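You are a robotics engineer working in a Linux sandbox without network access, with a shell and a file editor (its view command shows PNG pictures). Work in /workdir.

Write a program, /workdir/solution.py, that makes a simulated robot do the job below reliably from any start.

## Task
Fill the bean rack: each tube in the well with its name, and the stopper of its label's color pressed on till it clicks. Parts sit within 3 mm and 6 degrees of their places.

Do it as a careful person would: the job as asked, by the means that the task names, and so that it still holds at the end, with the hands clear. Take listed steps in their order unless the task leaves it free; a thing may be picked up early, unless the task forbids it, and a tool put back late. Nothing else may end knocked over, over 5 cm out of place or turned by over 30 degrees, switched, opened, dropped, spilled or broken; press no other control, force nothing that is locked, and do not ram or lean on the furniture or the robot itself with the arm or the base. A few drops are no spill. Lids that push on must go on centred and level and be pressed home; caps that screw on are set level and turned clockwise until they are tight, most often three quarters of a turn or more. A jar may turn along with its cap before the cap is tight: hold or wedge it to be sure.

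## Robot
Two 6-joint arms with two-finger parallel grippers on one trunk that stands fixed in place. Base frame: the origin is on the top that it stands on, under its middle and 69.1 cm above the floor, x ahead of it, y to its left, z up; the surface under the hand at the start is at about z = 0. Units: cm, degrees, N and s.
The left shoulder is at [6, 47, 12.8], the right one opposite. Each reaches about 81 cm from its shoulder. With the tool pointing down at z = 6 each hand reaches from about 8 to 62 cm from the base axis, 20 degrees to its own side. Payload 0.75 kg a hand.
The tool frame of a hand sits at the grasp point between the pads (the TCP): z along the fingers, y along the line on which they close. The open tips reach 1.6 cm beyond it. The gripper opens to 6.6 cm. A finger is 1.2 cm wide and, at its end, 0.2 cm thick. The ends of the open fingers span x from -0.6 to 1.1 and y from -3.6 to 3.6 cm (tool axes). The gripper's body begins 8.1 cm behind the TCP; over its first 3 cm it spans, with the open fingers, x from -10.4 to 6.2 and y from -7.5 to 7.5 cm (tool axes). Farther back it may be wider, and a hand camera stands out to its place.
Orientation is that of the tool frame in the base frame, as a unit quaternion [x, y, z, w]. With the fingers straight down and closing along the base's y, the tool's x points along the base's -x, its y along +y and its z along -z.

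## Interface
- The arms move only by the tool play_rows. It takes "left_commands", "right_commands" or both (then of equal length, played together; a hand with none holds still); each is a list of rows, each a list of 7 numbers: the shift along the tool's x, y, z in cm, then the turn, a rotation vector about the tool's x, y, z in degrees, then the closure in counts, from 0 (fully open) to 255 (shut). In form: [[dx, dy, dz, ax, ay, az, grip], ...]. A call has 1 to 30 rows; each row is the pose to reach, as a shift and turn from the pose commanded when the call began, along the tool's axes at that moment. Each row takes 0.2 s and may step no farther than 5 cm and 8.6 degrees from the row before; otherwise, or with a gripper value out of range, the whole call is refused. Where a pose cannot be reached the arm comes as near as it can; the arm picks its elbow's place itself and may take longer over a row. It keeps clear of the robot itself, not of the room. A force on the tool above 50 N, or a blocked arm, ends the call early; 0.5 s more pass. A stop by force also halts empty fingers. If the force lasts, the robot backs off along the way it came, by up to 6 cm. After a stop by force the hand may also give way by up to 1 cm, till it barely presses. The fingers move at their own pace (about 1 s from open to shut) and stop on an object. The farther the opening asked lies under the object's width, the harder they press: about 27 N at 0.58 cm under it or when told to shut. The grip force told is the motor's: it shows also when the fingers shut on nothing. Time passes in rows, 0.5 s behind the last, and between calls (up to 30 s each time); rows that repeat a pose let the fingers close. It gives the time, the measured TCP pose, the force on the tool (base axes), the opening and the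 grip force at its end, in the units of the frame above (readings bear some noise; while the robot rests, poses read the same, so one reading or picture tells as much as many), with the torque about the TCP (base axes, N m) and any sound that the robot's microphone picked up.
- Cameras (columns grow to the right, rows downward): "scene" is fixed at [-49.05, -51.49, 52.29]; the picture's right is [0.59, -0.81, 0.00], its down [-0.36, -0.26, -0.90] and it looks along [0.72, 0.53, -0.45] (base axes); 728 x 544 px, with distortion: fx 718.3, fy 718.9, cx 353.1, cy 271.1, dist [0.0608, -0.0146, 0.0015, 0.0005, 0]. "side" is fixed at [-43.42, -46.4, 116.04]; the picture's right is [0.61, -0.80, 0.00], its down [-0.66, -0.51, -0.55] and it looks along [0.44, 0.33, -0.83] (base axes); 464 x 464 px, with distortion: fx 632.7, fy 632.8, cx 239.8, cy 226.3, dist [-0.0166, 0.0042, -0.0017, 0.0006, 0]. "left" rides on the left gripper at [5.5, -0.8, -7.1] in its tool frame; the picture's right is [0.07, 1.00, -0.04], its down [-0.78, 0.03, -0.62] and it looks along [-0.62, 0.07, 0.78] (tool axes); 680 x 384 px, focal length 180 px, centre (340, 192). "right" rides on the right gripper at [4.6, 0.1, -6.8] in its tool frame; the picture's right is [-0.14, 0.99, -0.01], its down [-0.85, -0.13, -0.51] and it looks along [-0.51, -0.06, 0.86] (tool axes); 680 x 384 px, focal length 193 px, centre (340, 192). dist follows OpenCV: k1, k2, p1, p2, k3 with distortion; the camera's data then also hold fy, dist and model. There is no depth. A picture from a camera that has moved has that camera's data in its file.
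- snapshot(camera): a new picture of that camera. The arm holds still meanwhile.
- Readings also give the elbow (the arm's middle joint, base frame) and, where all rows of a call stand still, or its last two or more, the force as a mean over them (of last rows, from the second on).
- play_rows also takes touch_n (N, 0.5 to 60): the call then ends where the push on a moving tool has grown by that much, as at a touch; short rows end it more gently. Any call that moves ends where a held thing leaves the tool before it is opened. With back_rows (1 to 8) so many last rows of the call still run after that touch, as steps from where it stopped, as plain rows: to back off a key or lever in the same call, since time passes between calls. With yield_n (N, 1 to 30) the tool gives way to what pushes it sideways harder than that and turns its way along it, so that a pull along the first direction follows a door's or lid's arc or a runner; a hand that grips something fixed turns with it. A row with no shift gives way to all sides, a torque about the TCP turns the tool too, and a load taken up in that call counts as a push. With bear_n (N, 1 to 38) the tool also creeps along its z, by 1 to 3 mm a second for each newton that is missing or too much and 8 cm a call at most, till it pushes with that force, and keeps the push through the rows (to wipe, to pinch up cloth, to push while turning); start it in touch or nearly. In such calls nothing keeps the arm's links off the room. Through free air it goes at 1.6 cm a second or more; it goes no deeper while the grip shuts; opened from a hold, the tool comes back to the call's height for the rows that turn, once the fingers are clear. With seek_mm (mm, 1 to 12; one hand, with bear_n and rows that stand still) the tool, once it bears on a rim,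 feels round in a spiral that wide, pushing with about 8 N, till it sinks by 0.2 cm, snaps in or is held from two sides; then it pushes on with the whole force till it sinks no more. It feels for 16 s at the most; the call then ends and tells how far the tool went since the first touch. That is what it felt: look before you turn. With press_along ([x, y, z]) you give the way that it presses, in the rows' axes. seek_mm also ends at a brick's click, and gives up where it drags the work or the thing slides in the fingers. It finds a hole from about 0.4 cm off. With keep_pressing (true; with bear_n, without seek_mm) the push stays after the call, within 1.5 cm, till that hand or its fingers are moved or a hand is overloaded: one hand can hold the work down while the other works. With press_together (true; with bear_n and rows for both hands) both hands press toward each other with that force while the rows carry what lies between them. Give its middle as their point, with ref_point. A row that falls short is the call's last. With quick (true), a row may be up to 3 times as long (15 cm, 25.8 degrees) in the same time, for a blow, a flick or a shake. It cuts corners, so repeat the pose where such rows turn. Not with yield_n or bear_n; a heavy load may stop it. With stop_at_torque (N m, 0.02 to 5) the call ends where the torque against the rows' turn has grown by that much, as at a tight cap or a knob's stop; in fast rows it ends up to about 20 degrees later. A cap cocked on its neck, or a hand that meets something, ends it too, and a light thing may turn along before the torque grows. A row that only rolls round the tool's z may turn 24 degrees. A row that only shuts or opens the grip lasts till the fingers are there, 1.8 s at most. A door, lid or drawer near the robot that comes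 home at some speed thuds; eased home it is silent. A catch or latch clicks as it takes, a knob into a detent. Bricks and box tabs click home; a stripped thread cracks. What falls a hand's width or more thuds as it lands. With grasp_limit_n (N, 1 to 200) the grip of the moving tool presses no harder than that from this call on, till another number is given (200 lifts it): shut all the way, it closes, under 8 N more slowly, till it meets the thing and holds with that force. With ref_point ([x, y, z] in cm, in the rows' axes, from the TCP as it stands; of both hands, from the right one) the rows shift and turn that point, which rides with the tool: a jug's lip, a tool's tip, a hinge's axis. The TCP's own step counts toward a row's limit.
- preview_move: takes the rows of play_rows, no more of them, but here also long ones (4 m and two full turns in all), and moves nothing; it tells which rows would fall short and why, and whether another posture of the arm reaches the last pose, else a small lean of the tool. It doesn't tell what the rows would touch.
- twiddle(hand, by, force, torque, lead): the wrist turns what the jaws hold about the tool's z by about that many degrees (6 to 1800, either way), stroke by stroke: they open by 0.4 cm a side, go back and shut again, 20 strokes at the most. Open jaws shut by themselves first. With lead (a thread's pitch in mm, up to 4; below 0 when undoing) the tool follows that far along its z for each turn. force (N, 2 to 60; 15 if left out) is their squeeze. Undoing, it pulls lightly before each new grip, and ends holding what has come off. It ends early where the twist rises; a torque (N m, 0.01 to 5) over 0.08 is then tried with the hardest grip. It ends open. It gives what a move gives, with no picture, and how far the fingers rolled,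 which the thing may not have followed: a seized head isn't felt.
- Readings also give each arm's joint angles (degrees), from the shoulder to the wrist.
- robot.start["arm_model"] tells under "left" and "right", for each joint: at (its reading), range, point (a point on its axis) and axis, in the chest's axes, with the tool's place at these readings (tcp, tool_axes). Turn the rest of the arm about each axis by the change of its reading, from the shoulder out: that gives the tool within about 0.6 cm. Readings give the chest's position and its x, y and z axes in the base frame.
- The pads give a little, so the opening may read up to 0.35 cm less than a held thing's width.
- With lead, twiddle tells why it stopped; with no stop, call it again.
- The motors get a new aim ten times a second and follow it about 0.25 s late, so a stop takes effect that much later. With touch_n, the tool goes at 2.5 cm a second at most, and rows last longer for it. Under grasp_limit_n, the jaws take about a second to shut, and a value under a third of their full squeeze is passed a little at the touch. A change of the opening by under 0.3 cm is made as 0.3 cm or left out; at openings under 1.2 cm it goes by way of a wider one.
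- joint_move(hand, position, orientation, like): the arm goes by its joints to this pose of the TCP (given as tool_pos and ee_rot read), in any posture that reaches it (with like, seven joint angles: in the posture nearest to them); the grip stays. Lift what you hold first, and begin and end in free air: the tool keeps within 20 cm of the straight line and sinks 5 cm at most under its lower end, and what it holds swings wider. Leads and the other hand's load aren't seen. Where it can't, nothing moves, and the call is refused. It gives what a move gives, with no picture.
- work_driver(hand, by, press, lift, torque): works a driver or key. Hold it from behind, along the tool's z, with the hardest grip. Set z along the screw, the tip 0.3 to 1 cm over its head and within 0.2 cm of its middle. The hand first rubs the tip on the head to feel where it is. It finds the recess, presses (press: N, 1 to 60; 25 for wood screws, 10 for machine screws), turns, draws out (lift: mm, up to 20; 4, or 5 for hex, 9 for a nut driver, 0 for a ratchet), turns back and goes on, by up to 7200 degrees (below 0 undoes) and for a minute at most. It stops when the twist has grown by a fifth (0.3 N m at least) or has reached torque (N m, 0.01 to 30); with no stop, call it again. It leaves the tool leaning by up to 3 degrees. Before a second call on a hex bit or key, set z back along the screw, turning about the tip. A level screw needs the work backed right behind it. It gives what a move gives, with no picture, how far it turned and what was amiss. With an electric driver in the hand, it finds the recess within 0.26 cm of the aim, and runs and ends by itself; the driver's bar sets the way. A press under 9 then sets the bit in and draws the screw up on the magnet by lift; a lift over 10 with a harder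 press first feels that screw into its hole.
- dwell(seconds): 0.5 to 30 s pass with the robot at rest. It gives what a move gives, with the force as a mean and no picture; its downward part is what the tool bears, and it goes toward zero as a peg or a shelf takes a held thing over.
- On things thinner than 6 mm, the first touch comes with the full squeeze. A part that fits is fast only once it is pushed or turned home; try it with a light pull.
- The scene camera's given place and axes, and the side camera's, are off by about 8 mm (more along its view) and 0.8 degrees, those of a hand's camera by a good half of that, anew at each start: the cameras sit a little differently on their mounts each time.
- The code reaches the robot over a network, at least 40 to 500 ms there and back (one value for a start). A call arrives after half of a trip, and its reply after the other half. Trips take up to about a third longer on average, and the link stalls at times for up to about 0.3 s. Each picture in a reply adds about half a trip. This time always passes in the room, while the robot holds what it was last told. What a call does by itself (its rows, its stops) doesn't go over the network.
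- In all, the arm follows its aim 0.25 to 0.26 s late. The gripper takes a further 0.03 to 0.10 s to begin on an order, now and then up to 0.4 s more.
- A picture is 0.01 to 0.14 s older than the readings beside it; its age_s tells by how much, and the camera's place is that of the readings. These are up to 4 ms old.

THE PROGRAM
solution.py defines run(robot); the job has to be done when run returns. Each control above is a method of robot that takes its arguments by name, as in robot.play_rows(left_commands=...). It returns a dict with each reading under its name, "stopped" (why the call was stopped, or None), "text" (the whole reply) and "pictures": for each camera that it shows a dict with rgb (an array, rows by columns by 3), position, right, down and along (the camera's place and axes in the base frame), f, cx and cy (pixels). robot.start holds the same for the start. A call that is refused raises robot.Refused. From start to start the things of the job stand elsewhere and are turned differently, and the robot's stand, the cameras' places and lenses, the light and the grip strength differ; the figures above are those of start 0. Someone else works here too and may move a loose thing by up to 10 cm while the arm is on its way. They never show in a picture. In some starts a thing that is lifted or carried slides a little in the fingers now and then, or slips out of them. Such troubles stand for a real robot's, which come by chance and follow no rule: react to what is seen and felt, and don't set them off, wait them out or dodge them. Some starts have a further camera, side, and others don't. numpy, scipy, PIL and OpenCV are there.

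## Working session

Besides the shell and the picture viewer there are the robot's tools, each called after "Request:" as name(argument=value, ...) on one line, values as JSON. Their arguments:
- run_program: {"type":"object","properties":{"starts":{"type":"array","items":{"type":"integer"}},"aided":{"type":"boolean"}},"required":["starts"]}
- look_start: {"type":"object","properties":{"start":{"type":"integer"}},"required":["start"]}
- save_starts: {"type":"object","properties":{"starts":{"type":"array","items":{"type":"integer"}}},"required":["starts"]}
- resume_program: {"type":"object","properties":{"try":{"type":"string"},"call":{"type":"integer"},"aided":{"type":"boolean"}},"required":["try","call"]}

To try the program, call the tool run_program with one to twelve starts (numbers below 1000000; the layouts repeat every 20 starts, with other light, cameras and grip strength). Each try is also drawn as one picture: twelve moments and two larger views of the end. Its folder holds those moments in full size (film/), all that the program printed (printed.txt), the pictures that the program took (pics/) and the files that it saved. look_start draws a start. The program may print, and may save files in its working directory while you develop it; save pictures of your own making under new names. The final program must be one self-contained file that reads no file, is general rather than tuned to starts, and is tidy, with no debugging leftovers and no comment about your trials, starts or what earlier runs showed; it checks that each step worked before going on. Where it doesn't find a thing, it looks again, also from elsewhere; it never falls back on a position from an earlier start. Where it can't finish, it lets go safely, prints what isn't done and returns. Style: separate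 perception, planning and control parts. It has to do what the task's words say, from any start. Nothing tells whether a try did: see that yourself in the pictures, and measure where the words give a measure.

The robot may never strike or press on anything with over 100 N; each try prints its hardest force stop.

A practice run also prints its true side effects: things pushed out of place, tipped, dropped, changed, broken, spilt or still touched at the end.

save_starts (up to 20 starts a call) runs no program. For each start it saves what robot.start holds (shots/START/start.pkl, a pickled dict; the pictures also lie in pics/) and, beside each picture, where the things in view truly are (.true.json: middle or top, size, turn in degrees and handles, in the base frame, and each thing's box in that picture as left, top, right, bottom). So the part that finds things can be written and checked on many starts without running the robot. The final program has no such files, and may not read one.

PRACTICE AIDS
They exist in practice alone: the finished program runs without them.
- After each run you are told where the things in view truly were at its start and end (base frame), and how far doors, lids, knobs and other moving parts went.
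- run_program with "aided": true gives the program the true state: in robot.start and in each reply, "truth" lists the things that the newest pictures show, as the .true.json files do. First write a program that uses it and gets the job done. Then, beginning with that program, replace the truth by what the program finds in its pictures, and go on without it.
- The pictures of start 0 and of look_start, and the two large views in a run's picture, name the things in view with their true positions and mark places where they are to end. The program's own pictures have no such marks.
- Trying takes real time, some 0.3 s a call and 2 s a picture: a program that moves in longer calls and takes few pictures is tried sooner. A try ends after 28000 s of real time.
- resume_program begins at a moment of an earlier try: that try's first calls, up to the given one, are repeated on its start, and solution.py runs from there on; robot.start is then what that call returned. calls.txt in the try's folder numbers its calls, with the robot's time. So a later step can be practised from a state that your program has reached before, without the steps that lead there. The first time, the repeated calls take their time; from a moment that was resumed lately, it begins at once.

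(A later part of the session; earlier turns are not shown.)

```bash
cd /workdir && cat src/c_world.py src/d_plan.py | head -c 29500
```

```text
from b_see import *  # DEV

# =============================================================================
# Perception: one estimate of the parts' places and of the cameras' and arms' errors
# =============================================================================

class FixedError:
    """A fixed camera is off by one shift and one turn."""

    SPREAD = [0.8] * 3 + [0.012] * 3
    JITTER = np.array([0.02] * 3 + [0.0003] * 3)

    @staticmethod
    def of_view(values, view):
        return values.copy(), np.eye(6)


class ArmError:
    """A hand is off by the base's shift and turn, joint offsets, bending, the tool's shift and its camera's turn."""

    SPREAD = [0.4] * 3 + [0.005] * 3 + [0.01, 0.005, 0.005] + [0.035] * 3 + [0.003] * 3 + [0.05] * 3 + [0.006] * 3
    JITTER = np.array([0.04] * 3 + [0.002] * 3)

    def __init__(self, kinematics):
        self.kinematics = kinematics

    def bending(self, q):
        return self.kinematics.levers(q)[..., None] * np.eye(6)[:, [1, 2, 4]] / 30

    def true_pose(self, values, q):
        tcp, axes = self.kinematics.forward(q + values[6:12] + self.bending(q) @ values[12:15])
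        base, shoulder = rot(values[3:6]), self.kinematics.shoulder
        return Pose(shoulder + values[:3] + (tcp + axes @ values[15:18] - shoulder) @ base.T, base @ axes)

    def of_view(self, values, view):
        """Shift and turn from the told to the true camera pose, and their slopes."""
        told, true = self.kinematics.forward(view.joints), self.true_pose(values, view.joints)
        jacobian, slopes = self.kinematics.jacobian(view.joints), np.eye(6, len(values))
        slopes[:3, 3:6] = np.cross(np.eye(3), told.pos - self.kinematics.shoulder).T
        slopes[:, 6:12], slopes[:, 12:15] = jacobian, jacobian @ self.bending(view.joints)
        slopes[:3, 15:18] = slopes[3:, 18:] = told.axes
        return np.r_[true.pos - told.pos, rotvec(true.axes @ rot(values[18:]) @ told.axes.T)], slopes


class Part:
    """A tube, a stopper or the rack. Its frame sits in the middle of its foot."""

    def __init__(self, kind, colour, index):
        self.kind, self.colour, self.index = kind, colour, index
        self.base = np.eye(3)
        self.known = False
        self.hold = None
        self.radius, self.height = {"tube": (TUBE_RADIUS, TUBE_HEIGHT), "stopper": (CAP_RADIUS, CAP_TOP),
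                                    "rack": (norm(RACK_HALF), RACK_HEIGHT)}[kind]
        self.middle = (BAND_LOW + BAND_HIGH) / 2 if kind == "tube" else (CAP_LOW + CAP_TOP) / 2
        self.vivid = 0.8 if kind == "tube" else 1.5

    def __str__(self):
        return f"{self.colour} {self.kind}" if self.colour else self.kind


Marks = collections.namedtuple("Marks", "view part sort points uv normals sigma expected")


class World:
    """A Gaussian over table height, part sizes, part poses and camera errors, refined by edges in pictures."""

    EDGE_SIGMA = {"card": 0.4, "block": 0.5, "paint": 0.6, "rim": 0.8}

    def __init__(self, error_models):
        self.mean, self.spread = np.zeros(0), np.zeros(0)
        self.shape = self._add([0.0, 1.0, 1.0], [1.0, 0.06, 0.08])
        self.errors = {name: (model, self._add(np.zeros(len(model.SPREAD)), model.SPREAD))
                       for name, model in error_models.items()}
        self.rack = self._add_part("rack", None)
        self.tubes = {colour: self._add_part("tube", colour) for colour in COLOURS}
        self.stoppers = {colour: self._add_part("stopper", colour) for colour in COLOURS}
        self.parts = [self.rack, *self.tubes.values(), *self.stoppers.values()]
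        self.usual = self.mean.copy()
        self.prior, self.cov = self.usual.copy(), np.diag(self.spread ** 2)

    def start_over(self):
        self.mean, self.prior, self.cov = self.usual.copy(), self.usual.copy(), np.diag(self.spread ** 2)
        for part in self.parts:
            part.known = False

    def _add(self, values, spread):
        self.mean, self.spread = np.r_[self.mean, values], np.r_[self.spread, spread]
        return np.arange(len(self.mean) - len(values), len(self.mean))

    def _add_part(self, kind, colour):
        return Part(kind, colour, self._add(np.zeros(6), np.ones(6)))

    @property
    def table(self):
        return self.mean[self.shape[0]]

    @property
    def scale(self):
        return self.mean[self.shape[[1, 1, 2]]]

    def pose(self, part):
        values = self.mean[part.index]
        return Pose(values[:3] + self.table * UP, rot(values[3:]) @ part.base)

    def point(self, part, local):
        return self.pose(part).apply(np.asarray(local, float) * self.scale)

    def tilt(self, part):
        return math.degrees(math.acos(np.clip(self.pose(part)[1][2, 2], -1, 1)))

    def put(self, part, pose, spread, frame=np.eye(3)):
        """Believe anew that a part has this pose, give or take these shifts and turns in the frame's axes."""
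        self.mean[part.index] = self.prior[part.index] = np.r_[pose.pos - self.table * UP, 0, 0, 0]
        self.cov[part.index, :] = self.cov[:, part.index] = 0
        part.base, part.known = pose.axes, True
        self.loosen(part, spread, frame)

    def drift(self, hand):
        """An arm's error changes a little from posture to posture."""
        index = self.errors[hand][1][:3]
        self.cov[index, index] += 0.03 ** 2

    def loosen(self, part, spread, frame=np.eye(3)):
        scaled = np.kron(np.eye(2), frame) * spread
        self.cov[np.ix_(part.index, part.index)] += scaled @ scaled.T

    def aim(self, view):
        """Give a view its best known pose; returns the slopes of that pose."""
        model, index = self.errors[view.name]
        error, slopes = model.of_view(self.mean[index], view)
        view.correct(error + view.jitter)
        return slopes

    def tool_pose(self, hand, q):
        """Where the tool truly is at these joint readings."""
        model, index = self.errors[hand]
        return model.true_pose(self.mean[index], q)

    def joints_for(self, hand, pose):
        """The joint readings at which the tool truly has this pose."""
        kinematics = self.errors[hand][0].kinematics
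        q = first = kinematics.inverse(*pose)
        for _ in range(2):
            q = q + wrap(first - kinematics.inverse(*self.tool_pose(hand, q)))
        return q

    def distance(self, part, points):
        """How far points lie outside a part."""
        local = self.pose(part).inverse().apply(points) / self.scale - part.height / 2 * UP
        if part.kind == "rack":
            beyond = abs(local) - [*RACK_HALF, part.height / 2]
        else:
            beyond = np.stack([np.hypot(local[..., 0], local[..., 1]) - part.radius, abs(local[..., 2]) - part.height / 2], -1)
        return np.linalg.norm(np.maximum(beyond, 0), axis=-1) + np.minimum(beyond.max(axis=-1), 0)

    def hides(self, part, eye, points):
        """Which of these points the part hides from the eye."""
        frame = self.pose(part).inverse()
        radius = None if part.kind == "rack" else part.radius + 0.1
        half = np.full(2, radius) if radius else RACK_HALF
        return pierces(frame.apply(eye) / self.scale, frame.apply(points) / self.scale,
                       np.r_[-half, 0], np.r_[half, part.height - 0.15], radius)

    def visible(self, view, points, but=None):
        shown = view.shows(view.project(points))
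        for other in self.parts:
            if other.known and other is not but and shown.any():
                shown &= ~self.hides(other, view.pos, points)
        return shown

    def trace(self, view, part, reach):
        """Find a part's edges within about reach (cm) of where they are expected."""
        pos, axes = self.pose(part)
        found = []
        for sort, (local, directions) in model_edges(part.kind, (view.pos - pos) @ axes / self.scale).items():
            points = self.point(part, local)
            shown = self.visible(view, points, but=part)
            if shown.sum() < 4:
                continue
            local, directions, points = local[shown], directions[shown], points[shown]
            uv = view.project(points)
            normals = unit(view.project(points + 0.01 * directions @ axes.T) - uv)[:, ::-1] * [-1, 1]
            radial = unit(local * [1, 1, 0]) @ axes.T * RIM_WIDTH
            width = abs(((view.project(points + radial) - uv) * normals).sum(axis=1))
            zoom = view.focal[0] / np.median((points - view.pos) @ view.axes[:, 2])
            pixels = round(min(2 + reach * zoom, 25))
            offsets = np.arange(-pixels, pixels + 0.1, 0.5)
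            scores = edge_scores(view, sort, part.colour, uv, normals, offsets, width)
            offset, strength = peak(scores * (1 - 0.3 * (offsets / pixels) ** 2), offsets)
            uv = uv + offset[:, None] * normals
            good = (strength > 0.08) & view.shows(uv)
            sigma = math.hypot(self.EDGE_SIGMA[sort], 0.025 * zoom)
            if good.sum() < max(4, 0.3 * len(good)):
                good[:] = False
            found.append(Marks(view, part, sort, local[good], uv[good], normals[good], sigma, len(good)))
        return found

    def misses(self, marks):
        """How far, in sigmas, marks lie from the edges as now estimated."""
        return ((marks.view.project(self.point(marks.part, marks.points)) - marks.uv) * marks.normals).sum(1) / marks.sigma

    def support(self, found, part):
        """How many of a part's edge points were met, and how many should have been."""
        own = [marks for marks in found if marks.part is part]
        return sum(int((abs(self.misses(m)) < 2).sum()) for m in own), sum(m.expected for m in own)

    def solve(self, views, found, slack=1.0, rounds=3):
        """Robust Gauss-Newton steps from the prior; returns the covariance that would result."""
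        size = len(self.mean)
        places = {view: size + 6 * k + np.arange(6) for k, view in enumerate(views)}
        jitter = np.concatenate([self.errors[view.name][0].JITTER for view in views])
        prior = linalg.block_diag(np.linalg.inv(self.cov), np.diag(jitter ** -2.0))
        for _ in range(rounds):
            slopes = {view: self.aim(view) for view in views}
            hessian = prior.copy()
            gradient = prior @ np.concatenate([self.mean - self.prior] + [view.jitter for view in views])
            for marks in found:
                view, part = marks.view, marks.part
                if not len(marks.uv):
                    continue
                pos, axes = self.pose(part)
                points = self.point(part, marks.points)
                local, scaled = (points - view.pos) @ view.axes, marks.normals * view.focal / marks.sigma
                pull = np.c_[scaled, -(scaled * local[:, :2]).sum(axis=1) / local[:, 2]] / local[:, 2:] @ view.axes.T
                stretch = pull @ axes * marks.points
                camera = -np.c_[pull, np.cross(points - view.pivot - view.error[:3], pull)]
                rows = np.c_[pull[:, 2], stretch[:, :2].sum(axis=1), stretch[:, 2], pull, np.cross(points - pos, pull),
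                             camera @ slopes[view], camera]
                index = np.r_[self.shape, part.index, self.errors[view.name][1], places[view]]
                miss = self.misses(marks)
                weight = min(1.0, 10 / len(miss)) / (1 + (miss / slack) ** 2)
                hessian[np.ix_(index, index)] += rows.T * weight @ rows
                gradient[index] += rows.T @ (weight * miss)
            step = -np.linalg.solve(hessian, gradient)
            self.mean += step[:size]
            for view in views:
                view.jitter = view.jitter + step[places[view]]
        for view in views:
            self.aim(view)
        return np.linalg.inv(hessian)[:size, :size]

    def fit(self, views, parts, reaches=(0.35, 0.15, 0.1)):
        """Trace and solve in turn; returns the last marks and the covariance. Commit or undo it afterwards."""
        for view in views:
            self.aim(view)
        for reach in reaches:
            found = [marks for view in views for part in parts for marks in self.trace(view, part, reach)]
            cov = self.solve(views, found, slack=10 * reach)
        return found, cov

    def commit(self, cov):
        self.prior, self.cov = self.mean.copy(), (cov + cov.T) / 2

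    def undo(self, views):
        self.mean = self.prior.copy()
        for view in views:
            view.jitter = np.zeros(6)
            self.aim(view)

    def forget_certainty(self):
        """Keep the sizes and camera errors as first values only, so that pictures don't count twice."""
        count = self.rack.index[0]
        self.cov[:count, :] = self.cov[:, :count] = 0
        self.cov[:count, :count] = np.diag(self.spread[:count] ** 2)
        self.prior[:count] = self.usual[:count]

    def known_parts(self):
        return [part for part in self.parts if part.known]

    def well(self, number, height):
        return self.point(self.rack, [WELL_ALONG[number], WELL_ACROSS, height])

    def mouth(self, tube, depth):
        return self.point(tube, (TUBE_HEIGHT - depth) * UP)
from c2_find import *  # DEV

# =============================================================================
# Planning
# =============================================================================

FULL_OPENING, RELEASE_OPENING = 6.6, 5.2
FINGER_TIP = np.array([[0.78, 0, 1.6], [-0.2, 0, 1.6]])

# A way to carry a part: the hand's pose at the pick, and its axes and the part's foot at the place.
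Carry = collections.namedtuple("Carry", "cost hand pick place_axes spot")


def segment_distance(points, start, end):
    way = np.subtract(end, start)
    share = np.clip((points - start) @ way / (way @ way), 0, 1)
    return np.linalg.norm(points - start - share[..., None] * way, axis=-1)


class Planner:
    """Chooses hands, grips and routes that the arms can reach and that keep clear of things."""

    HEADINGS = np.radians(np.arange(-150, 151, 15))
    LEANS = np.radians([0, 10, 20, 30, 40, -15])
    TURNING_LEANS = np.radians([0, 20, 40, 52, 62, 75, -20, -40])

    def __init__(self, world, clutter, arms):
        self.world, self.clutter, self.arms = world, clutter, arms

    # ---- reach and room

    def joints(self, hand, poses):
        """Joint readings for true poses, and whether the arm is then off its limits and not nearly stretched."""
        q = self.world.joints_for(hand, stacked(poses))
        low, high = self.arms[hand].kinematics.limits.T
        return q, ((q > low + 0.03) & (q < high - 0.03)).all(axis=1) & (q[:, 2] > 0.45) & (q[:, 4] > 0.15)

    def fixtures(self, hand, alone):
        """The mast, the other arm's base and, unless it will have made way, that arm, as (start, end, radius)."""
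        other = self.arms[HANDS[1 - HANDS.index(hand)]]
        points, tool = other.kinematics.chain(other.joints)[2], other.pose
        fixed = [([0, 0, -5], [0, 0, 1], MAST_RADIUS), ([0, 0, 0], [0, 0, 9], 4.2), ([0, 0, 9], [-15, 0, 55], 3.0),
                 (points[1] - 20 * UP, points[1], BASE_RADIUS)]
        arm = [(points[1], points[2], 5.0), (points[2], points[4], 4.5), (points[4], tool.pos, 5.0),
               (*tool.apply(np.array([[-5.0, 0, -10], [1.0, 0, -10]])), 9.0)]
        return fixed if alone else fixed + arm

    def outline(self, opening, load=None):
        """Balls that outline a hand and the part that it holds, in tool axes."""
        balls = hand_balls(round(opening, 1))
        if load:
            rings = np.vstack([arc(load.radius, z, 0, 2 * math.pi, 8)[0] for z in np.linspace(0, load.height, 4)])
            balls = np.vstack([balls, np.pad(load.hold.apply(rings * self.world.scale), ((0, 0), (0, 1)))])
        return balls

    def room(self, hand, path, balls, ignore=(), alone=False):
        """For each set of joint angles, the least gap between the arm with these balls and everything else."""
        world, kinematics = self.world, self.arms[hand].kinematics
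        points, radii = arm_balls(kinematics, path, world.tool_pose(hand, path), balls)
        points, radii = points[:, :-5], radii[:-5]
        gaps = [segment_distance(points, start, end) - radius for start, end, radius in self.fixtures(hand, alone)]
        gaps += [world.distance(part, points) for part in world.known_parts() if part not in ignore and not part.hold]
        gaps.append(self.clutter.distance(points))
        gaps.append(np.where(radii > 0, points[..., 2] - world.table + 0.5, np.inf))
        own_base = segment_distance(points, kinematics.shoulder - 20 * UP, kinematics.shoulder - 3 * UP) - BASE_RADIUS
        gaps.append(np.where(radii < 2, own_base, np.inf))
        return (np.min(gaps, axis=0) - radii).min(axis=1)

    def cheapest(self, hand, poses, opening, rise, ignore):
        """Of these poses, the one that the hand takes up best when it comes down by rise: (cost, pose)."""
        if not poses:
            return math.inf, None
        q, reached = self.joints(hand, poses + [pose.raised(rise) for pose in poses])
        usable = np.flatnonzero(reached.reshape(2, -1).all(axis=0))
        if not len(usable):
            return math.inf, None
        room = self.room(hand, q[np.r_[usable, usable + len(poses)]], self.outline(opening), ignore, alone=True)
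        room = room.reshape(2, -1).min(axis=0)
        angles = np.degrees(q[usable])
        cost = (np.interp(room, [0.2, 0.6, 1.2, 2.0, 4.0], [20, 6, 1.5, 0.5, 0], left=math.inf)
                + np.interp(angles[:, 2], [26, 40, 60], [4, 1, 0]) + np.interp(angles[:, 4], [10, 30], [3, 0])
                + 0.3 * (angles[:, 5] / 90) ** 2 + (angles[:, 3] / 60) ** 2)
        return cost.min(), poses[usable[cost.argmin()]] if cost.min() < math.inf else None

    def all_round(self, hand, place, lean):
        """Tool axes with this lean toward every side, beginning from the way the arm points."""
        dx, dy, _ = place - self.arms[hand].kinematics.shoulder
        return [tool_axes(math.atan2(dy, dx) + heading, lean) for heading in self.HEADINGS]

    # ---- grips

    def grip_point(self, part, pose):
        """The point on a part's axis at which the pads take it."""
        height = TUBE_HEIGHT - 2.1 if part.kind == "tube" else part.middle + 0.05
        return pose.apply(height * self.world.scale[2] * UP)

    def grip(self, part, point, axes):
        """The pose with these axes that has the pads at the point and the tips off the table."""
        pose = Pose(point - axes @ [0.2, 0, 0.3 if part.kind == "tube" else 0.85], axes)
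        return pose.raised(max(0.0, self.world.table + 0.35 - pose.apply(FINGER_TIP)[:, 2].min()))

    def pick(self, hand, part, pose, lean):
        """The best way to take a part with the fingers at this angle to its axis: (cost, pose)."""
        point, axis = self.grip_point(part, pose), pose.axes[:, 2]
        if abs(axis[2]) > 0.97:
            options = self.all_round(hand, point, lean if axis[2] > 0 else lean - math.pi / 2)
        else:
            across = unit(np.cross(axis, UP))
            options = [np.c_[np.cross(y, axis), y, axis] @ tool_axes(0, lean) for y in (across, -across)]
        grips = [self.grip(part, point, axes) for axes in options if axes[2, 2] < -0.55]
        return self.cheapest(hand, grips, FULL_OPENING, 6, [part])

    def place(self, hand, part, foot, lean, onto=None):
        """The best way to hold a part upright on this spot with the fingers leaning so: (cost, axes)."""
        point = self.grip_point(part, Pose(foot, np.eye(3)))
        grips = [self.grip(part, point, axes) for axes in self.all_round(hand, point, lean)]
        cost, pose = self.cheapest(hand, grips, RELEASE_OPENING, 8 if part.kind == "tube" else 5, [part, onto])
        return cost, pose and pose.axes

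    def picks(self, part, pose):
        """Each hand and lean with which a part can be taken, as (cost, hand, lean, pose)."""
        upright = pose.axes[2, 2] > 0.97
        for hand, lean in itertools.product(HANDS, self.LEANS if upright else self.TURNING_LEANS):
            cost, pick = self.pick(hand, part, pose, lean)
            if pick:
                yield cost + (lean / (0.4 if upright else 0.8)) ** 2, hand, lean, pick

    def carries(self, part, picks, foot, onto=None):
        for pick_cost, hand, lean, pick in picks:
            cost, axes = self.place(hand, part, foot, lean, onto)
            if axes is not None:
                yield Carry(pick_cost + cost, hand, pick, axes, foot)

    def free_spots(self, part, count):
        """Spots on the table with room around them, those within easy reach of both hands first."""
        world = self.world
        spots = level_grid(np.arange(12.0, 48, 2), np.arange(-30.0, 31, 2), world.table).reshape(-1, 3)
        gaps = [world.distance(other, spots + UP) for other in world.known_parts() if other is not part]
        room = np.min(gaps + [self.clutter.distance(spots + UP), np.hypot(*spots[:, :2].T) - 8], axis=0)
        reach = np.max([np.linalg.norm((spots - arm.kinematics.shoulder)[:, :2], axis=1) for arm in self.arms.values()], axis=0)
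        chosen = []
        for k in np.argsort(0.5 * np.maximum(reach, 52) - np.minimum(room, 8)):
            if room[k] > 4 and len(chosen) < count and all(norm(spots[k] - other) > 7 for other in chosen):
                chosen.append(spots[k])
        return chosen

    def ways(self, part, foot, onto):
        """Carries that bring a part to its seat (spot None), or to a spot from which it gets there better."""
        pose = self.world.pose(part)
        picks = list(self.picks(part, pose))
        ways = []
        if pose.axes[2, 2] > 0.6:
            ways = [carry._replace(spot=None) for carry in self.carries(part, picks, foot, onto)]
        if picks and min((way.cost for way in ways), default=math.inf) > 5:
            upright = pose.axes[2, 2] > 0.97
            for spot in self.free_spots(part, 10):
                onward = self.carries(part, self.picks(part, Pose(spot, np.eye(3))), foot, onto)
                rest = 4 + min((carry.cost for carry in onward), default=math.inf if upright else 30)
                ways += [carry._replace(cost=carry.cost + rest) for carry in self.carries(part, picks, spot)]
                if any(way.cost < 6 for way in ways):
                    break
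        return sorted((way for way in ways if way.cost < math.inf), key=lambda way: way.cost)

    def way_on(self, hand, part, seat):
        """The carry that brings a held part to its seat, if one is given and in reach, or else to a free spot; or None."""
        lean = math.atan2(-part.hold.axes[0, 2], -part.hold.axes[2, 2])
        if abs(lean) > 2:
            lean, seat = lean - math.copysign(math.pi / 2, lean), None
        ways = [way._replace(spot=None) for way in self.carries(part, [(0, hand, lean, None)], *seat)] if seat else []
        for spot in self.free_spots(part, 12):
            ways += self.carries(part, [(8, hand, lean, None)], spot)
        return min(ways, key=lambda way: way.cost, default=None)

    def press(self, stopper):
        """The hand, and the pose of its shut fingers, that press best on the middle of a stopper."""
        top, options = self.world.point(stopper, CAP_TOP * UP), []
        for hand, lean in itertools.product(HANDS, self.LEANS[self.LEANS >= 0]):
            tip = FINGER_TIP[0] if lean else FINGER_TIP.mean(axis=0)
            cost, pose = self.cheapest(hand, [Pose(top - axes @ tip, axes) for axes in self.all_round(hand, top, lean)],
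                                       0.0, 4, [stopper])
            options.append((cost + (lean / 0.3) ** 2, hand, pose))
        return min(options, key=lambda option: option[0])[1:]

    # ---- routes

    def line(self, hand, start, end):
        """Joint angles along a straight way, or None."""
        shares = np.linspace(0, 1, 2 + int(norm(end.pos - start.pos) / 1.5))[1:]
        path, _ = self.joints(hand, [start.toward(end, share) for share in shares])
        return path if np.isfinite(path).all() else None

    def climb(self, hand, pose, height):
        """Poses that lead up to a height: straight up past the parts, then drawing in rather than stretching the arm."""
        inward = unit((self.arms[hand].kinematics.shoulder - pose.pos) * [1, 1, 0])
        poses, steps = [pose], math.ceil((height - pose.pos[2] - 0.1) / 1.5)
        for _ in range(steps):
            higher = poses[-1].raised((height - pose.pos[2]) / steps)
            options = [higher.shifted(pull * inward) for pull in (0, 0.5, 1, 2, 3.5, -1, -2)]
            q, reached = self.joints(hand, options + poses[-1:])
            reached = reached[:-1] & ((higher.pos[2] < 19) | (q[:-1, 2] > min(q[-1, 2], 0.8)))
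            if not reached.any():
                break
            poses.append(options[reached.argmax()])
        return poses

    def swing(self, hand, start, end, bow):
        """Poses from one to another round the arm's waist, bowed outward by so much on the way."""
        kinematics, ends = self.arms[hand].kinematics, []
        for pos, axes in (start, end):
            dx, dy, _ = pos - kinematics.shoulder
            waist = math.atan2(dy, dx)
            ends.append([math.hypot(dx, dy), waist, pos[2], waist + wrap(math.atan2(-axes[0, 1], axes[1, 1]) - waist)])
        change = np.subtract(ends[1], ends[0])
        rest = rotvec(start.axes.T @ rot(-change[3] * UP) @ end.axes)
        count = 2 + int(max((norm(end.pos - start.pos) + 2 * abs(bow)) / 1.5, abs(change[3]) / 0.12, norm(rest) / 0.12))
        poses = []
        for share in np.linspace(0, 1, count):
            out, waist, z, _ = ends[0] + share * change
            out += bow * math.sin(math.pi * share)
            pos = np.r_[kinematics.shoulder[:2] + [out * math.cos(waist), out * math.sin(waist)], z]
            poses.append(Pose(pos, rot(share * change[3] * UP) @ start.axes @ rot(share * rest)))
        return poses

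    def route(self, hand, start, goal, balls, wanted=2.5):
        """The lowest way up, across and down with the wanted room, else the roomiest: legs of joint angles, or None."""
        if not self.joints(hand, [goal])[1].all():
            return None
        rises = [self.climb(hand, pose, 42) for pose in (start, goal)]
        paths = [self.joints(hand, poses)[0] for poses in rises]
        paths[0][0] = self.arms[hand].joints
        rooms = [self.room(hand, path, balls) for path in paths]
        most, legs = 0.2, None
        for height, bow in itertools.product(np.arange(min(start.pos[2], goal.pos[2]), 44, 3), (0, -7, -15, 7)):
            tops = [sum(pose.pos[2] < height + 0.7 for pose in poses[1:]) for poses in rises]
            across, reached = self.joints(hand, self.swing(hand, rises[0][tops[0]], rises[1][tops[1]], bow)[1:])
            if not reached.all() or abs(np.diff(across, axis=0)).max(initial=0) > 0.6:
                continue
            room = self.room(hand, across, balls).min()
            for beside, top in zip(rooms, tops):
                if beside[:top + 1].min() < beside[0] - 0.3:
                    room = min(room, beside[:top + 1].min())
            if room > most + 0.1:
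                most, legs = room, [leg for leg in (paths[0][1:tops[0] + 1], across, paths[1][:tops[1]][::-1]) if len(leg)]
            if room >= wanted:
                break
        if most < 2: debug("   route room", round(most, 2))  # DEV2
        return legs
```

```bash
cd /workdir && head -c 29800 src/c2_find.py
```

```text
from c_world import *  # DEV

# =============================================================================
# Perception: finding, reading and following things
# =============================================================================

class Eyes:
    """Turns pictures into views; knows where each hand's camera truly sits beside its fingers."""

    def __init__(self, world, kinematics):
        self.world, self.kinematics, self.shift = world, kinematics, {}

    def calibrate(self, hand, shots):
        views = [View(hand, picture) for _, picture, _ in shots]
        views[0].pos, views[0].axes = read_pose(shots[0][2], hand).inverse() @ Pose(views[0].pos, views[0].axes)
        self.shift[hand] = fit_mount(views, shots[0][2][hand + "_opening"])

    def view(self, name, picture, reading):
        view = View(name, picture)
        if name in HANDS:
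            tool = read_pose(reading, name)
            view.pivot, view.joints = tool.pos, read_joints(reading, name)
            view.told_pos = view.told_pos + tool.axes @ self.shift[name]
            view.pos, view.axes = tool.inverse() @ Pose(view.told_pos, view.told_axes)
            view.clear = finger_mask(view, reading[name + "_opening"])
        self.world.aim(view)
        for hand in set(HANDS) - {name}:
            q = read_joints(reading, hand)
            balls = hand_balls(round(reading[hand + "_opening"], 1))
            view.cover(*arm_balls(self.kinematics[hand], q, self.world.tool_pose(hand, q), balls))
        view.learn_table()
        return view


class RackFinder:
    """Finds the rack, ties the cameras to it and reads its cards."""

    SPREAD = [4, 4, 0.01, 0.001, 0.001, 0.1]

    def __init__(self, world):
        self.world, self.rack = world, world.rack

    def share(self, view):
        """How much of the rack's top the view should show, and how large."""
        self.world.aim(view)
        local = level_grid(np.linspace(-12, 12, 9), [-3.5, -2, 1, 4], RACK_HEIGHT).reshape(-1, 3)
        points = self.world.point(self.rack, local)
        way = points.mean(axis=0) - view.pos
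        return self.world.visible(view, points, but=self.rack).mean(), view.focal[0] / norm(way) * abs(unit(way)[2]) ** 0.5

    def lock(self, view, reach):
        """Pull a view, and the rack, onto where the rack shows near its expected place. True if its edges then fit."""
        world = self.world
        world.aim(view)
        level, (pos, axes) = world.table + RACK_HEIGHT * world.scale[2], world.pose(self.rack)
        score, x, y, yaw, scale = spot_rack(view, level, pos[:2], (reach, reach),
                                            math.atan2(axes[1, 0], axes[0, 0]) + np.radians([-7, -3.5, 0, 3.5, 7]),
                                            world.scale[0] * np.array([0.9, 0.95, 1, 1.05, 1.1]))
        if score < 0.45:
            return False
        local = np.array([[-9, CARD_ACROSS, RACK_HEIGHT], [9, CARD_ACROSS, RACK_HEIGHT]]).repeat(2, axis=0)
        uv = view.project([x, y, level] + (local * [scale, scale, 0]) @ rot([0, 0, yaw]).T)
        world.solve([view], [Marks(view, self.rack, "spot", local, uv, np.tile(np.eye(2), (2, 1)), 2.0, 4)], slack=100)
        found, cov = world.fit([view], [self.rack], (0.5, 0.35, 0.2, 0.1))
        met, expected = world.support(found, self.rack)
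        if met < max(35, 0.55 * expected):
            world.undo([view])
            return False
        world.commit(cov)
        return True

    def spots(self, views):
        """Places where a view seems to show the rack: clear ones as they turn up, then the others."""
        world, doubtful = self.world, []
        for view in views:
            world.aim(view)
            score, x, y, yaw, _ = spot_rack(view, world.table + RACK_HEIGHT * world.scale[2], (32, 0), (26, 34),
                                            np.radians(np.arange(0, 360, 7.5)), [world.scale[0]], cell=0.75)
            if score > 0.7:
                yield view, x, y, yaw
            elif score > 0.45:
                doubtful.append((score, (view, x, y, yaw)))
        yield from (spot for _, spot in sorted(doubtful, key=lambda entry: -entry[0]))

    def tie(self, views, first):
        """Bring the cameras, whose errors are still unknown, into line with the rack as the first view shows it."""
        locked = collections.Counter([first.name])
        for view in sorted(views, key=lambda v: -self.share(v)[0] ** 3 * self.share(v)[1]):
            if locked[view.name] < (3 if view.name in HANDS else 1) and self.share(view)[0] > 0.5:
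                locked[view.name] += self.lock(view, 4 if locked[view.name] else 9)

    def stands(self, views):
        """Whether the views together show the rack where it is believed to be."""
        found, _ = self.world.fit(views, [self.rack], (0.5, 0.25, 0.1))
        met, expected = self.world.support(found, self.rack)
        pose = self.world.pose(self.rack)
        self.world.undo(views)
        self.world.put(self.rack, pose, self.SPREAD)
        return met > 0.55 * expected

    def find(self, views, calibrated):
        """The well of each name, once the rack is found by its edges and its cards; else None."""
        world = self.world
        if self.rack.known:
            world.loosen(self.rack, self.SPREAD)
            wells = self.stands(views) and self.read_cards(views)
            if wells:
                return wells
        before = world.prior.copy(), world.cov.copy()
        for first, x, y, yaw in self.spots(views):
            world.put(self.rack, Pose(np.array([x, y, world.table]), rot([0, 0, yaw])), self.SPREAD)
            if self.lock(first, 2):
                if not calibrated:
                    self.tie(views, first)
                wells = (not calibrated or self.stands(views)) and self.read_cards(views)
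                if wells:
                    return wells
            world.prior, world.cov = before[0].copy(), before[1].copy()
            world.undo(views)
        self.rack.known = False
        return None

    def read_cards(self, views):
        scores = np.array([self.read_card(views, along) for along in WELL_ALONG])
        names, margin = best_order(scores)
        debug("   cards", names, round(margin, 2), scores.max(axis=1).round(2))  # DEV2
        return {name: well for well, name in enumerate(names)} if min(margin, *scores.max(axis=1)) > 0.35 else None

    def read_card(self, views, along):
        grid = level_grid(along + np.linspace(-2.65, 2.65, 80), CARD_ACROSS + np.linspace(1.1, -1.1, 34), RACK_HEIGHT)
        points, shots = self.world.point(self.rack, grid.transpose(1, 0, 2)), []
        for view in views:
            self.world.aim(view)
            if self.world.visible(view, points[::8, ::8], but=self.rack).all():
                uv = view.project(points)
                shots.append((min(norm(uv[17, 0] - uv[17, -1]), 2.5 * norm(uv[0, 40] - uv[-1, 40])), view, uv))
        total, weights = np.zeros(len(NAMES)), 1e-6
        for size, view, uv in sorted(shots, key=lambda shot: -shot[0])[:4]:
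            ink = -sample(view.sharp, uv).mean(axis=-1).astype(np.float32)
            scores = word_scores(ink - 0.7 * cv2.GaussianBlur(ink, (0, 0), 5), (62, 66, 70, 73), (14, 17, 20))
            weight = size * max(scores.max(), 0.01) ** 2
            total, weights = total + weight * scores, weights + weight
        return total / weights


def best_order(scores):
    """The name for each row of word scores, and how clearly that order wins."""
    rows = range(len(scores))
    orders = sorted(((scores[rows, order].sum(), order) for order in itertools.permutations(rows)), reverse=True)
    return [NAMES[k] for k in orders[0][1]], orders[0][0] - orders[1][0]


class LabelReader:
    """Reads the tubes' labels, on which a name runs round three times; every survey adds to the evidence."""

    def __init__(self, world):
        self.world, self.evidence = world, np.zeros((len(COLOURS), len(NAMES)))
        self.models = np.array([[print_spectrum(np.pad(word_image(name, (width, 28 - 2 * edge)), ((edge, edge), (0, 80 - width))))
                                 for width in range(58, 71, 3) for edge in (6, 7)] for name in NAMES]).conj()

    def unwrapped(self, view, tube):
        """The ink on one third of the label, pieced together from what the view shows best; or None."""
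        world, ring = self.world, arc(BAND_RADIUS, tube.middle, 0, 2 * math.pi, 240)[0]
        points = world.point(tube, ring + np.linspace(0.7 * UP, -0.7 * UP, 28)[:, None])
        uv, outward = view.project(points), points[14] - world.point(tube, tube.middle * UP)
        sharpness = np.minimum(np.linalg.norm(uv[0] - uv[-1], axis=1) / 19, np.linalg.norm(np.gradient(uv[14], axis=0), axis=1))
        shown = (((view.pos - points[14]) * outward).sum(axis=1) > 0) & world.visible(view, points[::9], but=tube).all(axis=0)
        weights = (shown * sharpness ** 3).reshape(3, 80)
        if weights.any(axis=0).mean() < 0.7:
            return None
        grey = sample(view.sharp, uv).mean(axis=-1)
        ink = grey - np.vstack([grey[:3], grey[-3:]]).mean(axis=0)
        ink = (ink.reshape(28, 3, 80) * weights).sum(axis=1) / (weights.sum(axis=0) + 1e-9)
        return ink * np.sign(ink.mean())

    def read(self, views):
        """The name on the label of each colour, and how clearly that order wins."""
        for row, tube in zip(self.evidence, self.world.tubes.values()):
            matches = np.zeros(self.models.shape[:2] + (80,))
            for ink in (self.unwrapped(view, tube) for view in views if tube.known):
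                if ink is not None:
                    match = np.fft.irfft2(print_spectrum(ink) * self.models)[..., range(-3, 4), :].max(axis=-2)
                    matches += np.maximum(ndimage.maximum_filter1d(match, 7, mode="wrap"), 0) ** 4
            row += matches.max(axis=(1, 2))
        names, margin = best_order(self.evidence ** 0.25)
        debug("   labels", names, round(margin, 2))  # DEV2
        return dict(zip(COLOURS, names)), margin


class PartFinder:
    """Finds tubes and stoppers by the colour that they show in several views, however they lie.

    Ratings of poses that are not upright count by the factor doubt.
    """

    def __init__(self, world, doubt=0.97):
        self.world, self.doubt = world, doubt

    def likeness(self, view, part, middles, axis):
        """How much the view looks like the part at each of these places (0 to 1), and how much it can tell."""
        groups, count, breadth = probes(part.kind, middles, axis, view.pos)
        uv = [view.project(middles[:, None] + (points - middles[:, None]) * self.world.scale) for points in groups]
        inside, outside, dark = (sample(view.rgb, places) for places in uv)
        within = np.minimum(view.tint(part.colour, inside) / part.vivid, 1).mean(axis=1)
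        beyond = np.minimum(view.tint(part.colour, outside) / part.vivid, 1).reshape(len(middles), count, -1)
        score = np.maximum(within - 1.3 * beyond.mean(axis=2).max(axis=1), 0)
        if dark.size:
            score *= np.interp(dark.mean(axis=(1, 2)) / view.table.mean(), [0.1, 0.25, 0.65, 0.85], [0.3, 1, 1, 0.3])
        pixels = breadth * view.focal[0] / np.maximum((middles - view.pos) @ view.axes[:, 2], 1)
        shown = (view.shows(uv[0]).mean(axis=1) > 0.8) & self.world.visible(view, groups[0].mean(axis=1), but=part)
        return score, np.clip((pixels - 2) / 8, 0, 1) * shown

    def evidence(self, views, part, middles, axis):
        """For each place, the mean likeness over the views that would show the part; less where they are few."""
        scores, weights = np.array([self.likeness(view, part, middles, axis) for view in views]).transpose(1, 0, 2)
        return (scores * weights).sum(axis=0) / (weights.sum(axis=0) + 1.5)

    @staticmethod
    def coloured_places(views, part, middles, count):
        """Those of these places near which most views show the part's colour."""
        votes = np.zeros(len(middles))
        for view in views:
            tint = np.minimum(view.tint(part.colour, view.rgb[::2, ::2]) / part.vivid, 1).astype(np.float32)
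            near = cv2.GaussianBlur(tint, (0, 0), 2) - 0.7 * cv2.blur(tint, (31, 31))
            uv = view.project(middles + (part.kind == "tube") * unit((view.pos - middles) * [1, 1, 0]))
            votes += np.clip(sample(near, uv / 2), 0, part.vivid / 2) * view.shows(uv)
        return middles[np.argsort(-votes)[:count]]

    def guesses(self, views, part, heights, axes, count):
        """The likeliest poses with the coloured middle at one of these heights and one of these axes."""
        world, cell = self.world, 0.5 if len(heights) == 1 else 0.8
        grid = np.stack(np.meshgrid(np.arange(-10, 72, cell), np.arange(-56, 56, cell), world.table + heights), -1)
        middles = grid.reshape(-1, 3)
        for other in world.known_parts():
            middles = middles[world.distance(other, middles) > 0.5]
        middles, best = self.coloured_places(views, part, middles, 1200 if len(heights) == 1 else 400), []
        for axis in axes:
            evidence = self.evidence(views, part, middles, axis)
            foot = middles[evidence.argmax()] - part.middle * world.scale[2] * axis
            best.append((evidence.max(), Pose(foot, turn_onto(UP, axis))))
        return [pose for evidence, pose in sorted(best, key=lambda guess: -guess[0])[:count] if evidence > 0.12]

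    def at_rest(self, part, pose):
        """The pose near this one in which the part lies flat on something, with the spread that leaves; or None."""
        world, axis = self.world, pose.axes[:, 2]
        middle, rise = pose.apply(part.middle * world.scale[2] * UP), part.middle * world.scale[2]
        levels = [world.table]
        if world.distance(world.rack, np.r_[middle[:2], world.table + 1.6]) < 0:
            levels = [world.well(0, RACK_HEIGHT)[2]]
        if axis[2] > 0.9:
            axis, sunk = UP, WELL_FLOOR if part.kind == "tube" else RACK_HEIGHT - PLUG_DEPTH
            seats = [world.well(number, sunk) for number in range(len(WELL_ALONG))]
            seats += [world.mouth(tube, PLUG_DEPTH) for tube in world.tubes.values() if tube.known and part.kind == "stopper"]
            levels += [seat[2] for seat in seats if norm((seat - middle)[:2]) < 0.7]
        elif axis[2] < -0.9 and part.kind == "stopper":
            axis, rise = -UP, part.height * world.scale[2] - rise
        elif abs(axis[2]) < 0.4:
            axis, rise = unit(axis * [1, 1, 0]), part.radius * world.scale[0]
        else:
            return None
        height = min(levels, key=lambda level: abs(level + rise - middle[2])) + rise
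        if abs(height - middle[2]) > 1.2:
            return None
        foot = np.r_[middle[:2], height] - part.middle * world.scale[2] * axis
        return Pose(foot, turn_onto(UP, axis)), [1, 1, 0.04, 0.005, 0.005, 0.001 if axis[2] else 0.2]

    def rate(self, views, part, pose, spread):
        """Fit the part from this pose on: how well its colours and edges then show, and the fitted pose."""
        world = self.world
        world.put(part, pose, spread)
        found, _ = world.fit(views, [part], (0.5, 0.25, 0.1))
        met, expected = sum(np.exp(-world.misses(marks) ** 2 / 2).sum() for marks in found), world.support(found, part)[1]
        pose = world.pose(part)
        evidence = self.evidence(views, part, world.point(part, [part.middle * UP]), pose.axes[:, 2])[0]
        world.undo(views)
        part.known = False
        return math.sqrt(evidence * met / (expected + 30)), pose

    def variants(self, views, part, pose):
        """Rated readings of a guess, as (rating, pose, spread): resting either way round, or leaning on something."""
        world, free = self.world, [0.6] * 3 + [0.2] * 3
        flip = Pose(2 * part.middle * world.scale[2] * UP, rot([math.pi, 0, 0]))
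        pose = self.rate(views, part, pose, free)[1]
        body = pose.apply(np.linspace(0, part.height * UP, 5))
        propped = min(world.distance(other, body).min() for other in world.known_parts()) < part.radius + 0.3
        for turned in (pose, pose @ flip):
            rest = self.at_rest(part, turned)
            if rest:
                rating, fitted = self.rate(views, part, *rest)
                yield rating * (1.0 if fitted.axes[2, 2] > 0.9 else self.doubt), fitted, rest[1]
            if propped and turned.axes[2, 2] > -0.9:
                rating, fitted = self.rate(views, part, turned, free)
                yield 0.93 * self.doubt * rating, fitted, free

    def find(self, views, part):
        """Look for a part where it was, then upright on the table, then anywhere and anyhow. True if it is found."""
        world = self.world
        tilted = [rot([0, 0, turn]) @ rot([0, tilt, 0]) @ UP
                  for tilt, count in ((0, 1), (0.55, 8), (1.1, 12), (1.57, 18), (2.0, 8))
                  for turn in np.arange(count) * 2 * math.pi / count]
        stages = (lambda: [world.pose(part)] if part.known else [],
                  lambda: self.guesses(views, part, np.array([part.middle * world.scale[2]]), [UP], 1),
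                  lambda: self.guesses(views, part, np.arange(1.0, 13, 0.8), tilted, 4))
        rated, enough = [(0.0, None, None)], 0.45 if part.kind == "tube" else 0.62
        for stage in stages:
            rated += [variant for guess in stage() for variant in self.variants(views, part, guess)]
            rating, pose, spread = max(rated, key=lambda entry: entry[0])
            if rating > enough:
                break
        debug("   find", part, np.round([r[0] for r in rated[1:]], 2), pose and (pose.pos.round(1), pose.axes[:, 2].round(2)))  # DEV2
        if rating > 0.55 * enough:
            world.put(part, pose, spread)
        return part.known


class Tracker:
    """Follows known parts from one look to the next."""

    def __init__(self, world):
        self.world = world

    def borne_out(self, found, part):
        met, expected = self.world.support(found, part)
        return met >= max(12, (0.4 if part.kind == "tube" else 0.5) * expected)

    def update(self, views):
        """Refine all by the parts that show where they are expected; returns those, and the ones that fail to show."""
        world = self.world
        outset = world.mean.copy()
        found, _ = world.fit(views, world.known_parts(), (0.35, 0.15))
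        seen = [part for part in world.known_parts()
                if any(self.borne_out([marks for marks in found if marks.view is view], part) for view in views)]
        close = [marks for marks in found if marks.view.name in HANDS]
        missed = [part for part in world.known_parts() if part not in seen and world.support(close, part)[1] >= 24]
        world.undo(views)
        world.mean = outset
        found, cov = world.fit(views, seen)
        world.commit(cov)
        self.found = found  # DEV2
        return seen, missed

    def follow_slide(self, views, part, tool):
        """Believe a held part to be where the views show it between the fingers. False if they don't show it."""
        world = self.world

        def tried(hold, spread):
            world.put(part, tool @ hold, spread, tool.axes)
            found, _ = world.fit(views, [part])
            close = [marks for marks in found if marks.view.name in HANDS]
            result = world.support(close, part), tool.inverse() @ world.pose(part)
            world.undo(views)
            return result

        firm, loose = [0.08, 0.05, 0.08, 0.015, 0.025, 0.015], [0.5, 0.08, 0.5, 0.03, 0.2, 0.03]
        (met, expected), _ = tried(part.hold, firm)
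        if met < 0.75 * expected:
            starts = []
            for x, z, turn in itertools.product(np.arange(-1.5, 1.6, 0.5), np.arange(-1, 3.1, 0.5), (-0.5, -0.25, 0, 0.25, 0.5)):
                hold = Pose(np.array([x, 0, z]), rot([0, turn, 0])) @ part.hold
                world.put(part, tool @ hold, firm)
                starts.append((sum(len(marks.uv) for marks in world.trace(views[0], part, 0.2)), hold))
            starts.sort(key=lambda start: -start[0])
            slid = max((tried(hold, loose) for hold in [part.hold] + [hold for _, hold in starts[:4]]), key=lambda r: r[0][0])
            debug("   slide?", (met, expected), slid[0], (slid[1].pos - part.hold.pos).round(2))  # DEV2
            if slid[0][0] > 1.15 * met + 2:
                (met, expected), part.hold = slid
        world.put(part, tool @ part.hold, firm, tool.axes)
        return met >= 0.35 * expected


class Clutter:
    """The heights of all else on the table: what no view sees through counts as solid."""

    XS, YS, ZS = np.arange(-14.0, 86), np.arange(-64.0, 65), np.arange(0.5, 25, 1.5)
    TALLEST, WALL = 25.5, 66

    def __init__(self, world, bases):
        self.world = world
        ground = level_grid(self.XS, self.YS, 0)
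        self.off_robot = np.all([np.linalg.norm((ground - base)[..., :2], axis=-1) > radius for base, radius in bases], axis=0)
        self.set_heights(self.TALLEST * ndimage.binary_erosion(self.off_robot, iterations=3, border_value=1))

    def set_heights(self, heights):
        self.heights = np.where((heights >= self.TALLEST) & (self.XS[:, None] >= self.WALL), 60, heights)
        free = np.arange(45) >= self.heights[..., None]
        self.room = ndimage.distance_transform_edt(free).astype(np.float32) - 0.5

    def distance(self, points):
        cells = np.moveaxis(points - [self.XS[0], self.YS[0], self.world.table], -1, 0)
        return ndimage.map_coordinates(self.room, cells, order=1, mode="nearest")

    def hides(self, eye, point):
        return self.distance(np.linspace(point, eye, 80)).min() < 1.0

    def carve(self, views):
        """Cut away the space through which these views see the table, and what known things account for."""
        world = self.world
        grid = np.stack(np.meshgrid(self.XS, self.YS, world.table + self.ZS, indexing="ij"), -1)
        looks = [(view, view.project(grid).astype(np.float32)) for view in views]
        shown = np.array([view.shows(uv) for view, uv in looks])
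        bare = np.array([sample(view.bare_table(), uv) > 0 for view, uv in looks]) & shown
        solid = bare.sum(axis=0) < np.clip(0.2 * shown.sum(axis=0), 0.5, 1.5)
        table, blocked = cv2.erode((~solid[..., 0]).astype(np.uint8), disc(1)), 0
        for (view, uv), covered in zip(looks, shown & ~bare):
            behind = view.on_level(uv, world.table)[..., 1::-1] - [self.YS[0] - 1, self.XS[0] - 1]
            blocked = blocked + covered * sample(np.pad(table, 1), behind)
        for part in world.known_parts():
            if not part.hold:
                solid &= ~(world.distance(part, grid) < 1.6).any(axis=-1, keepdims=True)
        solid &= self.off_robot[..., None]
        feet = cv2.morphologyEx(solid[..., 0].astype(np.uint8), cv2.MORPH_OPEN, np.ones((2, 2), np.uint8))
        near_feet, afloat = cv2.dilate(feet, disc(3)) > 0, solid & (blocked >= 4)
        standing = feet > 0
        for level in range(len(self.ZS)):
            standing = solid[..., level] & near_feet & ndimage.binary_dilation(standing)
            broad = cv2.morphologyEx(afloat[..., level].astype(np.uint8), cv2.MORPH_OPEN, disc(2))
            solid[..., level] = standing | (cv2.dilate(broad, disc(1)) > 0)
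        self.set_heights((solid * (self.ZS + 1.0)).max(axis=-1))


class Perception:
    """What the robot knows of its workplace: where things are, what the wells and tubes are called, what is in the way."""

    def __init__(self, cameras, kinematics):
        self.fixed_cameras = [name for name in cameras if name not in HANDS]
        self.world = World({**{name: FixedError for name in self.fixed_cameras},
                            **{hand: ArmError(kinematics[hand]) for hand in HANDS}})
        self.eyes, self.tracker, self.labels = Eyes(self.world, kinematics), Tracker(self.world), LabelReader(self.world)
        self.clutter = Clutter(self.world, [(kinematics[hand].shoulder, 16) for hand in HANDS] + [(0 * UP, MAST_RADIUS + 2)])
        self.calibrated, self.wells, self.names = False, None, None

    def calibrate(self, views):
        """Fit the cameras' errors to the rack and the parts. True if both hands' pictures then agree with the world."""
        world = self.world
        for group in (world.stoppers, world.tubes):
            for part in group.values():
                PartFinder(world, doubt=0.8).find(views, part)
            world.forget_certainty()
            self.tracker.update(views)
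        for hand in HANDS:
            found = [marks for view in views if view.name == hand for part in world.known_parts()
                     for marks in world.trace(view, part, 0.1)]
            met, expected = np.sum([world.support(found, part) for part in world.parts], axis=0)
            debug("   calibrated", hand, met, expected, world.mean[:3])  # DEV2
            if met < 0.5 * expected:
                return False
        return True

    def take_in(self, shots):
        """Find everything in pictures of the whole table. True if nothing is missing or in doubt."""
        world = self.world
        if not self.calibrated:
            world.start_over()
            for hand in HANDS:
                self.eyes.calibrate(hand, [shot for shot in shots if shot[0] == hand])
        loose = [part for part in world.parts[1:] if not part.hold]
        for part in world.parts:
            part.known &= not part.hold
        views = [self.eyes.view(*shot) for shot in shots]
        self.wells = RackFinder(world).find(views, self.calibrated)
        if not self.wells or not (self.calibrated or self.calibrate(views)):
            self.wells = None
            return False
        self.calibrated = True
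        for part in loose:
            PartFinder(world).find(views, part)
        self.tracker.update(views)
        self.clutter.carve(views)
        names, margin = self.labels.read(views)
        self.names = names if margin > 0.08 else None
        return margin > 0.2 and all(part.known for part in loose)

    def follow(self, shots, held, tool):
        """Follow the parts in pictures, the first from a hand; returns those that show, and those that have left."""
        world = self.world
        world.drift(shots[0][0])
        views = [self.eyes.view(*shot) for shot in shots]
        if held:
            self.tracker.follow_slide(views, held, tool)
        seen, missed = self.tracker.update(views)
        if held in seen:
            held.hold = tool.inverse() @ world.pose(held)
        return seen, [part for part in missed if part.colour and part is not held and self.has_left(views[0], part)]

    def has_left(self, view, part):
        """Whether the view has a free sight of a part's place and shows none of its colour there."""
        middle = self.world.point(part, [part.middle * UP])
        likeness, weight = PartFinder(self.world).likeness(view, part, middle, self.world.pose(part).axes[:, 2])
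        debug("   left?", part, likeness.round(2), weight.round(2), self.clutter.hides(view.pos, middle[0]))  # DEV2
        return likeness[0] < 0.05 and weight[0] > 0.8 and not self.clutter.hides(view.pos, middle[0])

    def seat(self, part):
        """Where a part's foot belongs, and the thing that takes it."""
        world = self.world
        if part.kind == "tube":
            return world.well(self.wells[self.names[part.colour]], WELL_FLOOR), world.rack
        return world.mouth(world.tubes[part.colour], PLUG_DEPTH), world.tubes[part.colour]

    def seated(self, part):
        if not (part.known and self.wells and self.names) or part.hold:
            return False
        foot, onto = self.seat(part)
        if part.kind == "stopper" and not self.seated(onto):
            return False
        return norm(self.world.pose(part).pos - foot) < 0.6 and self.world.tilt(part) < 12
```

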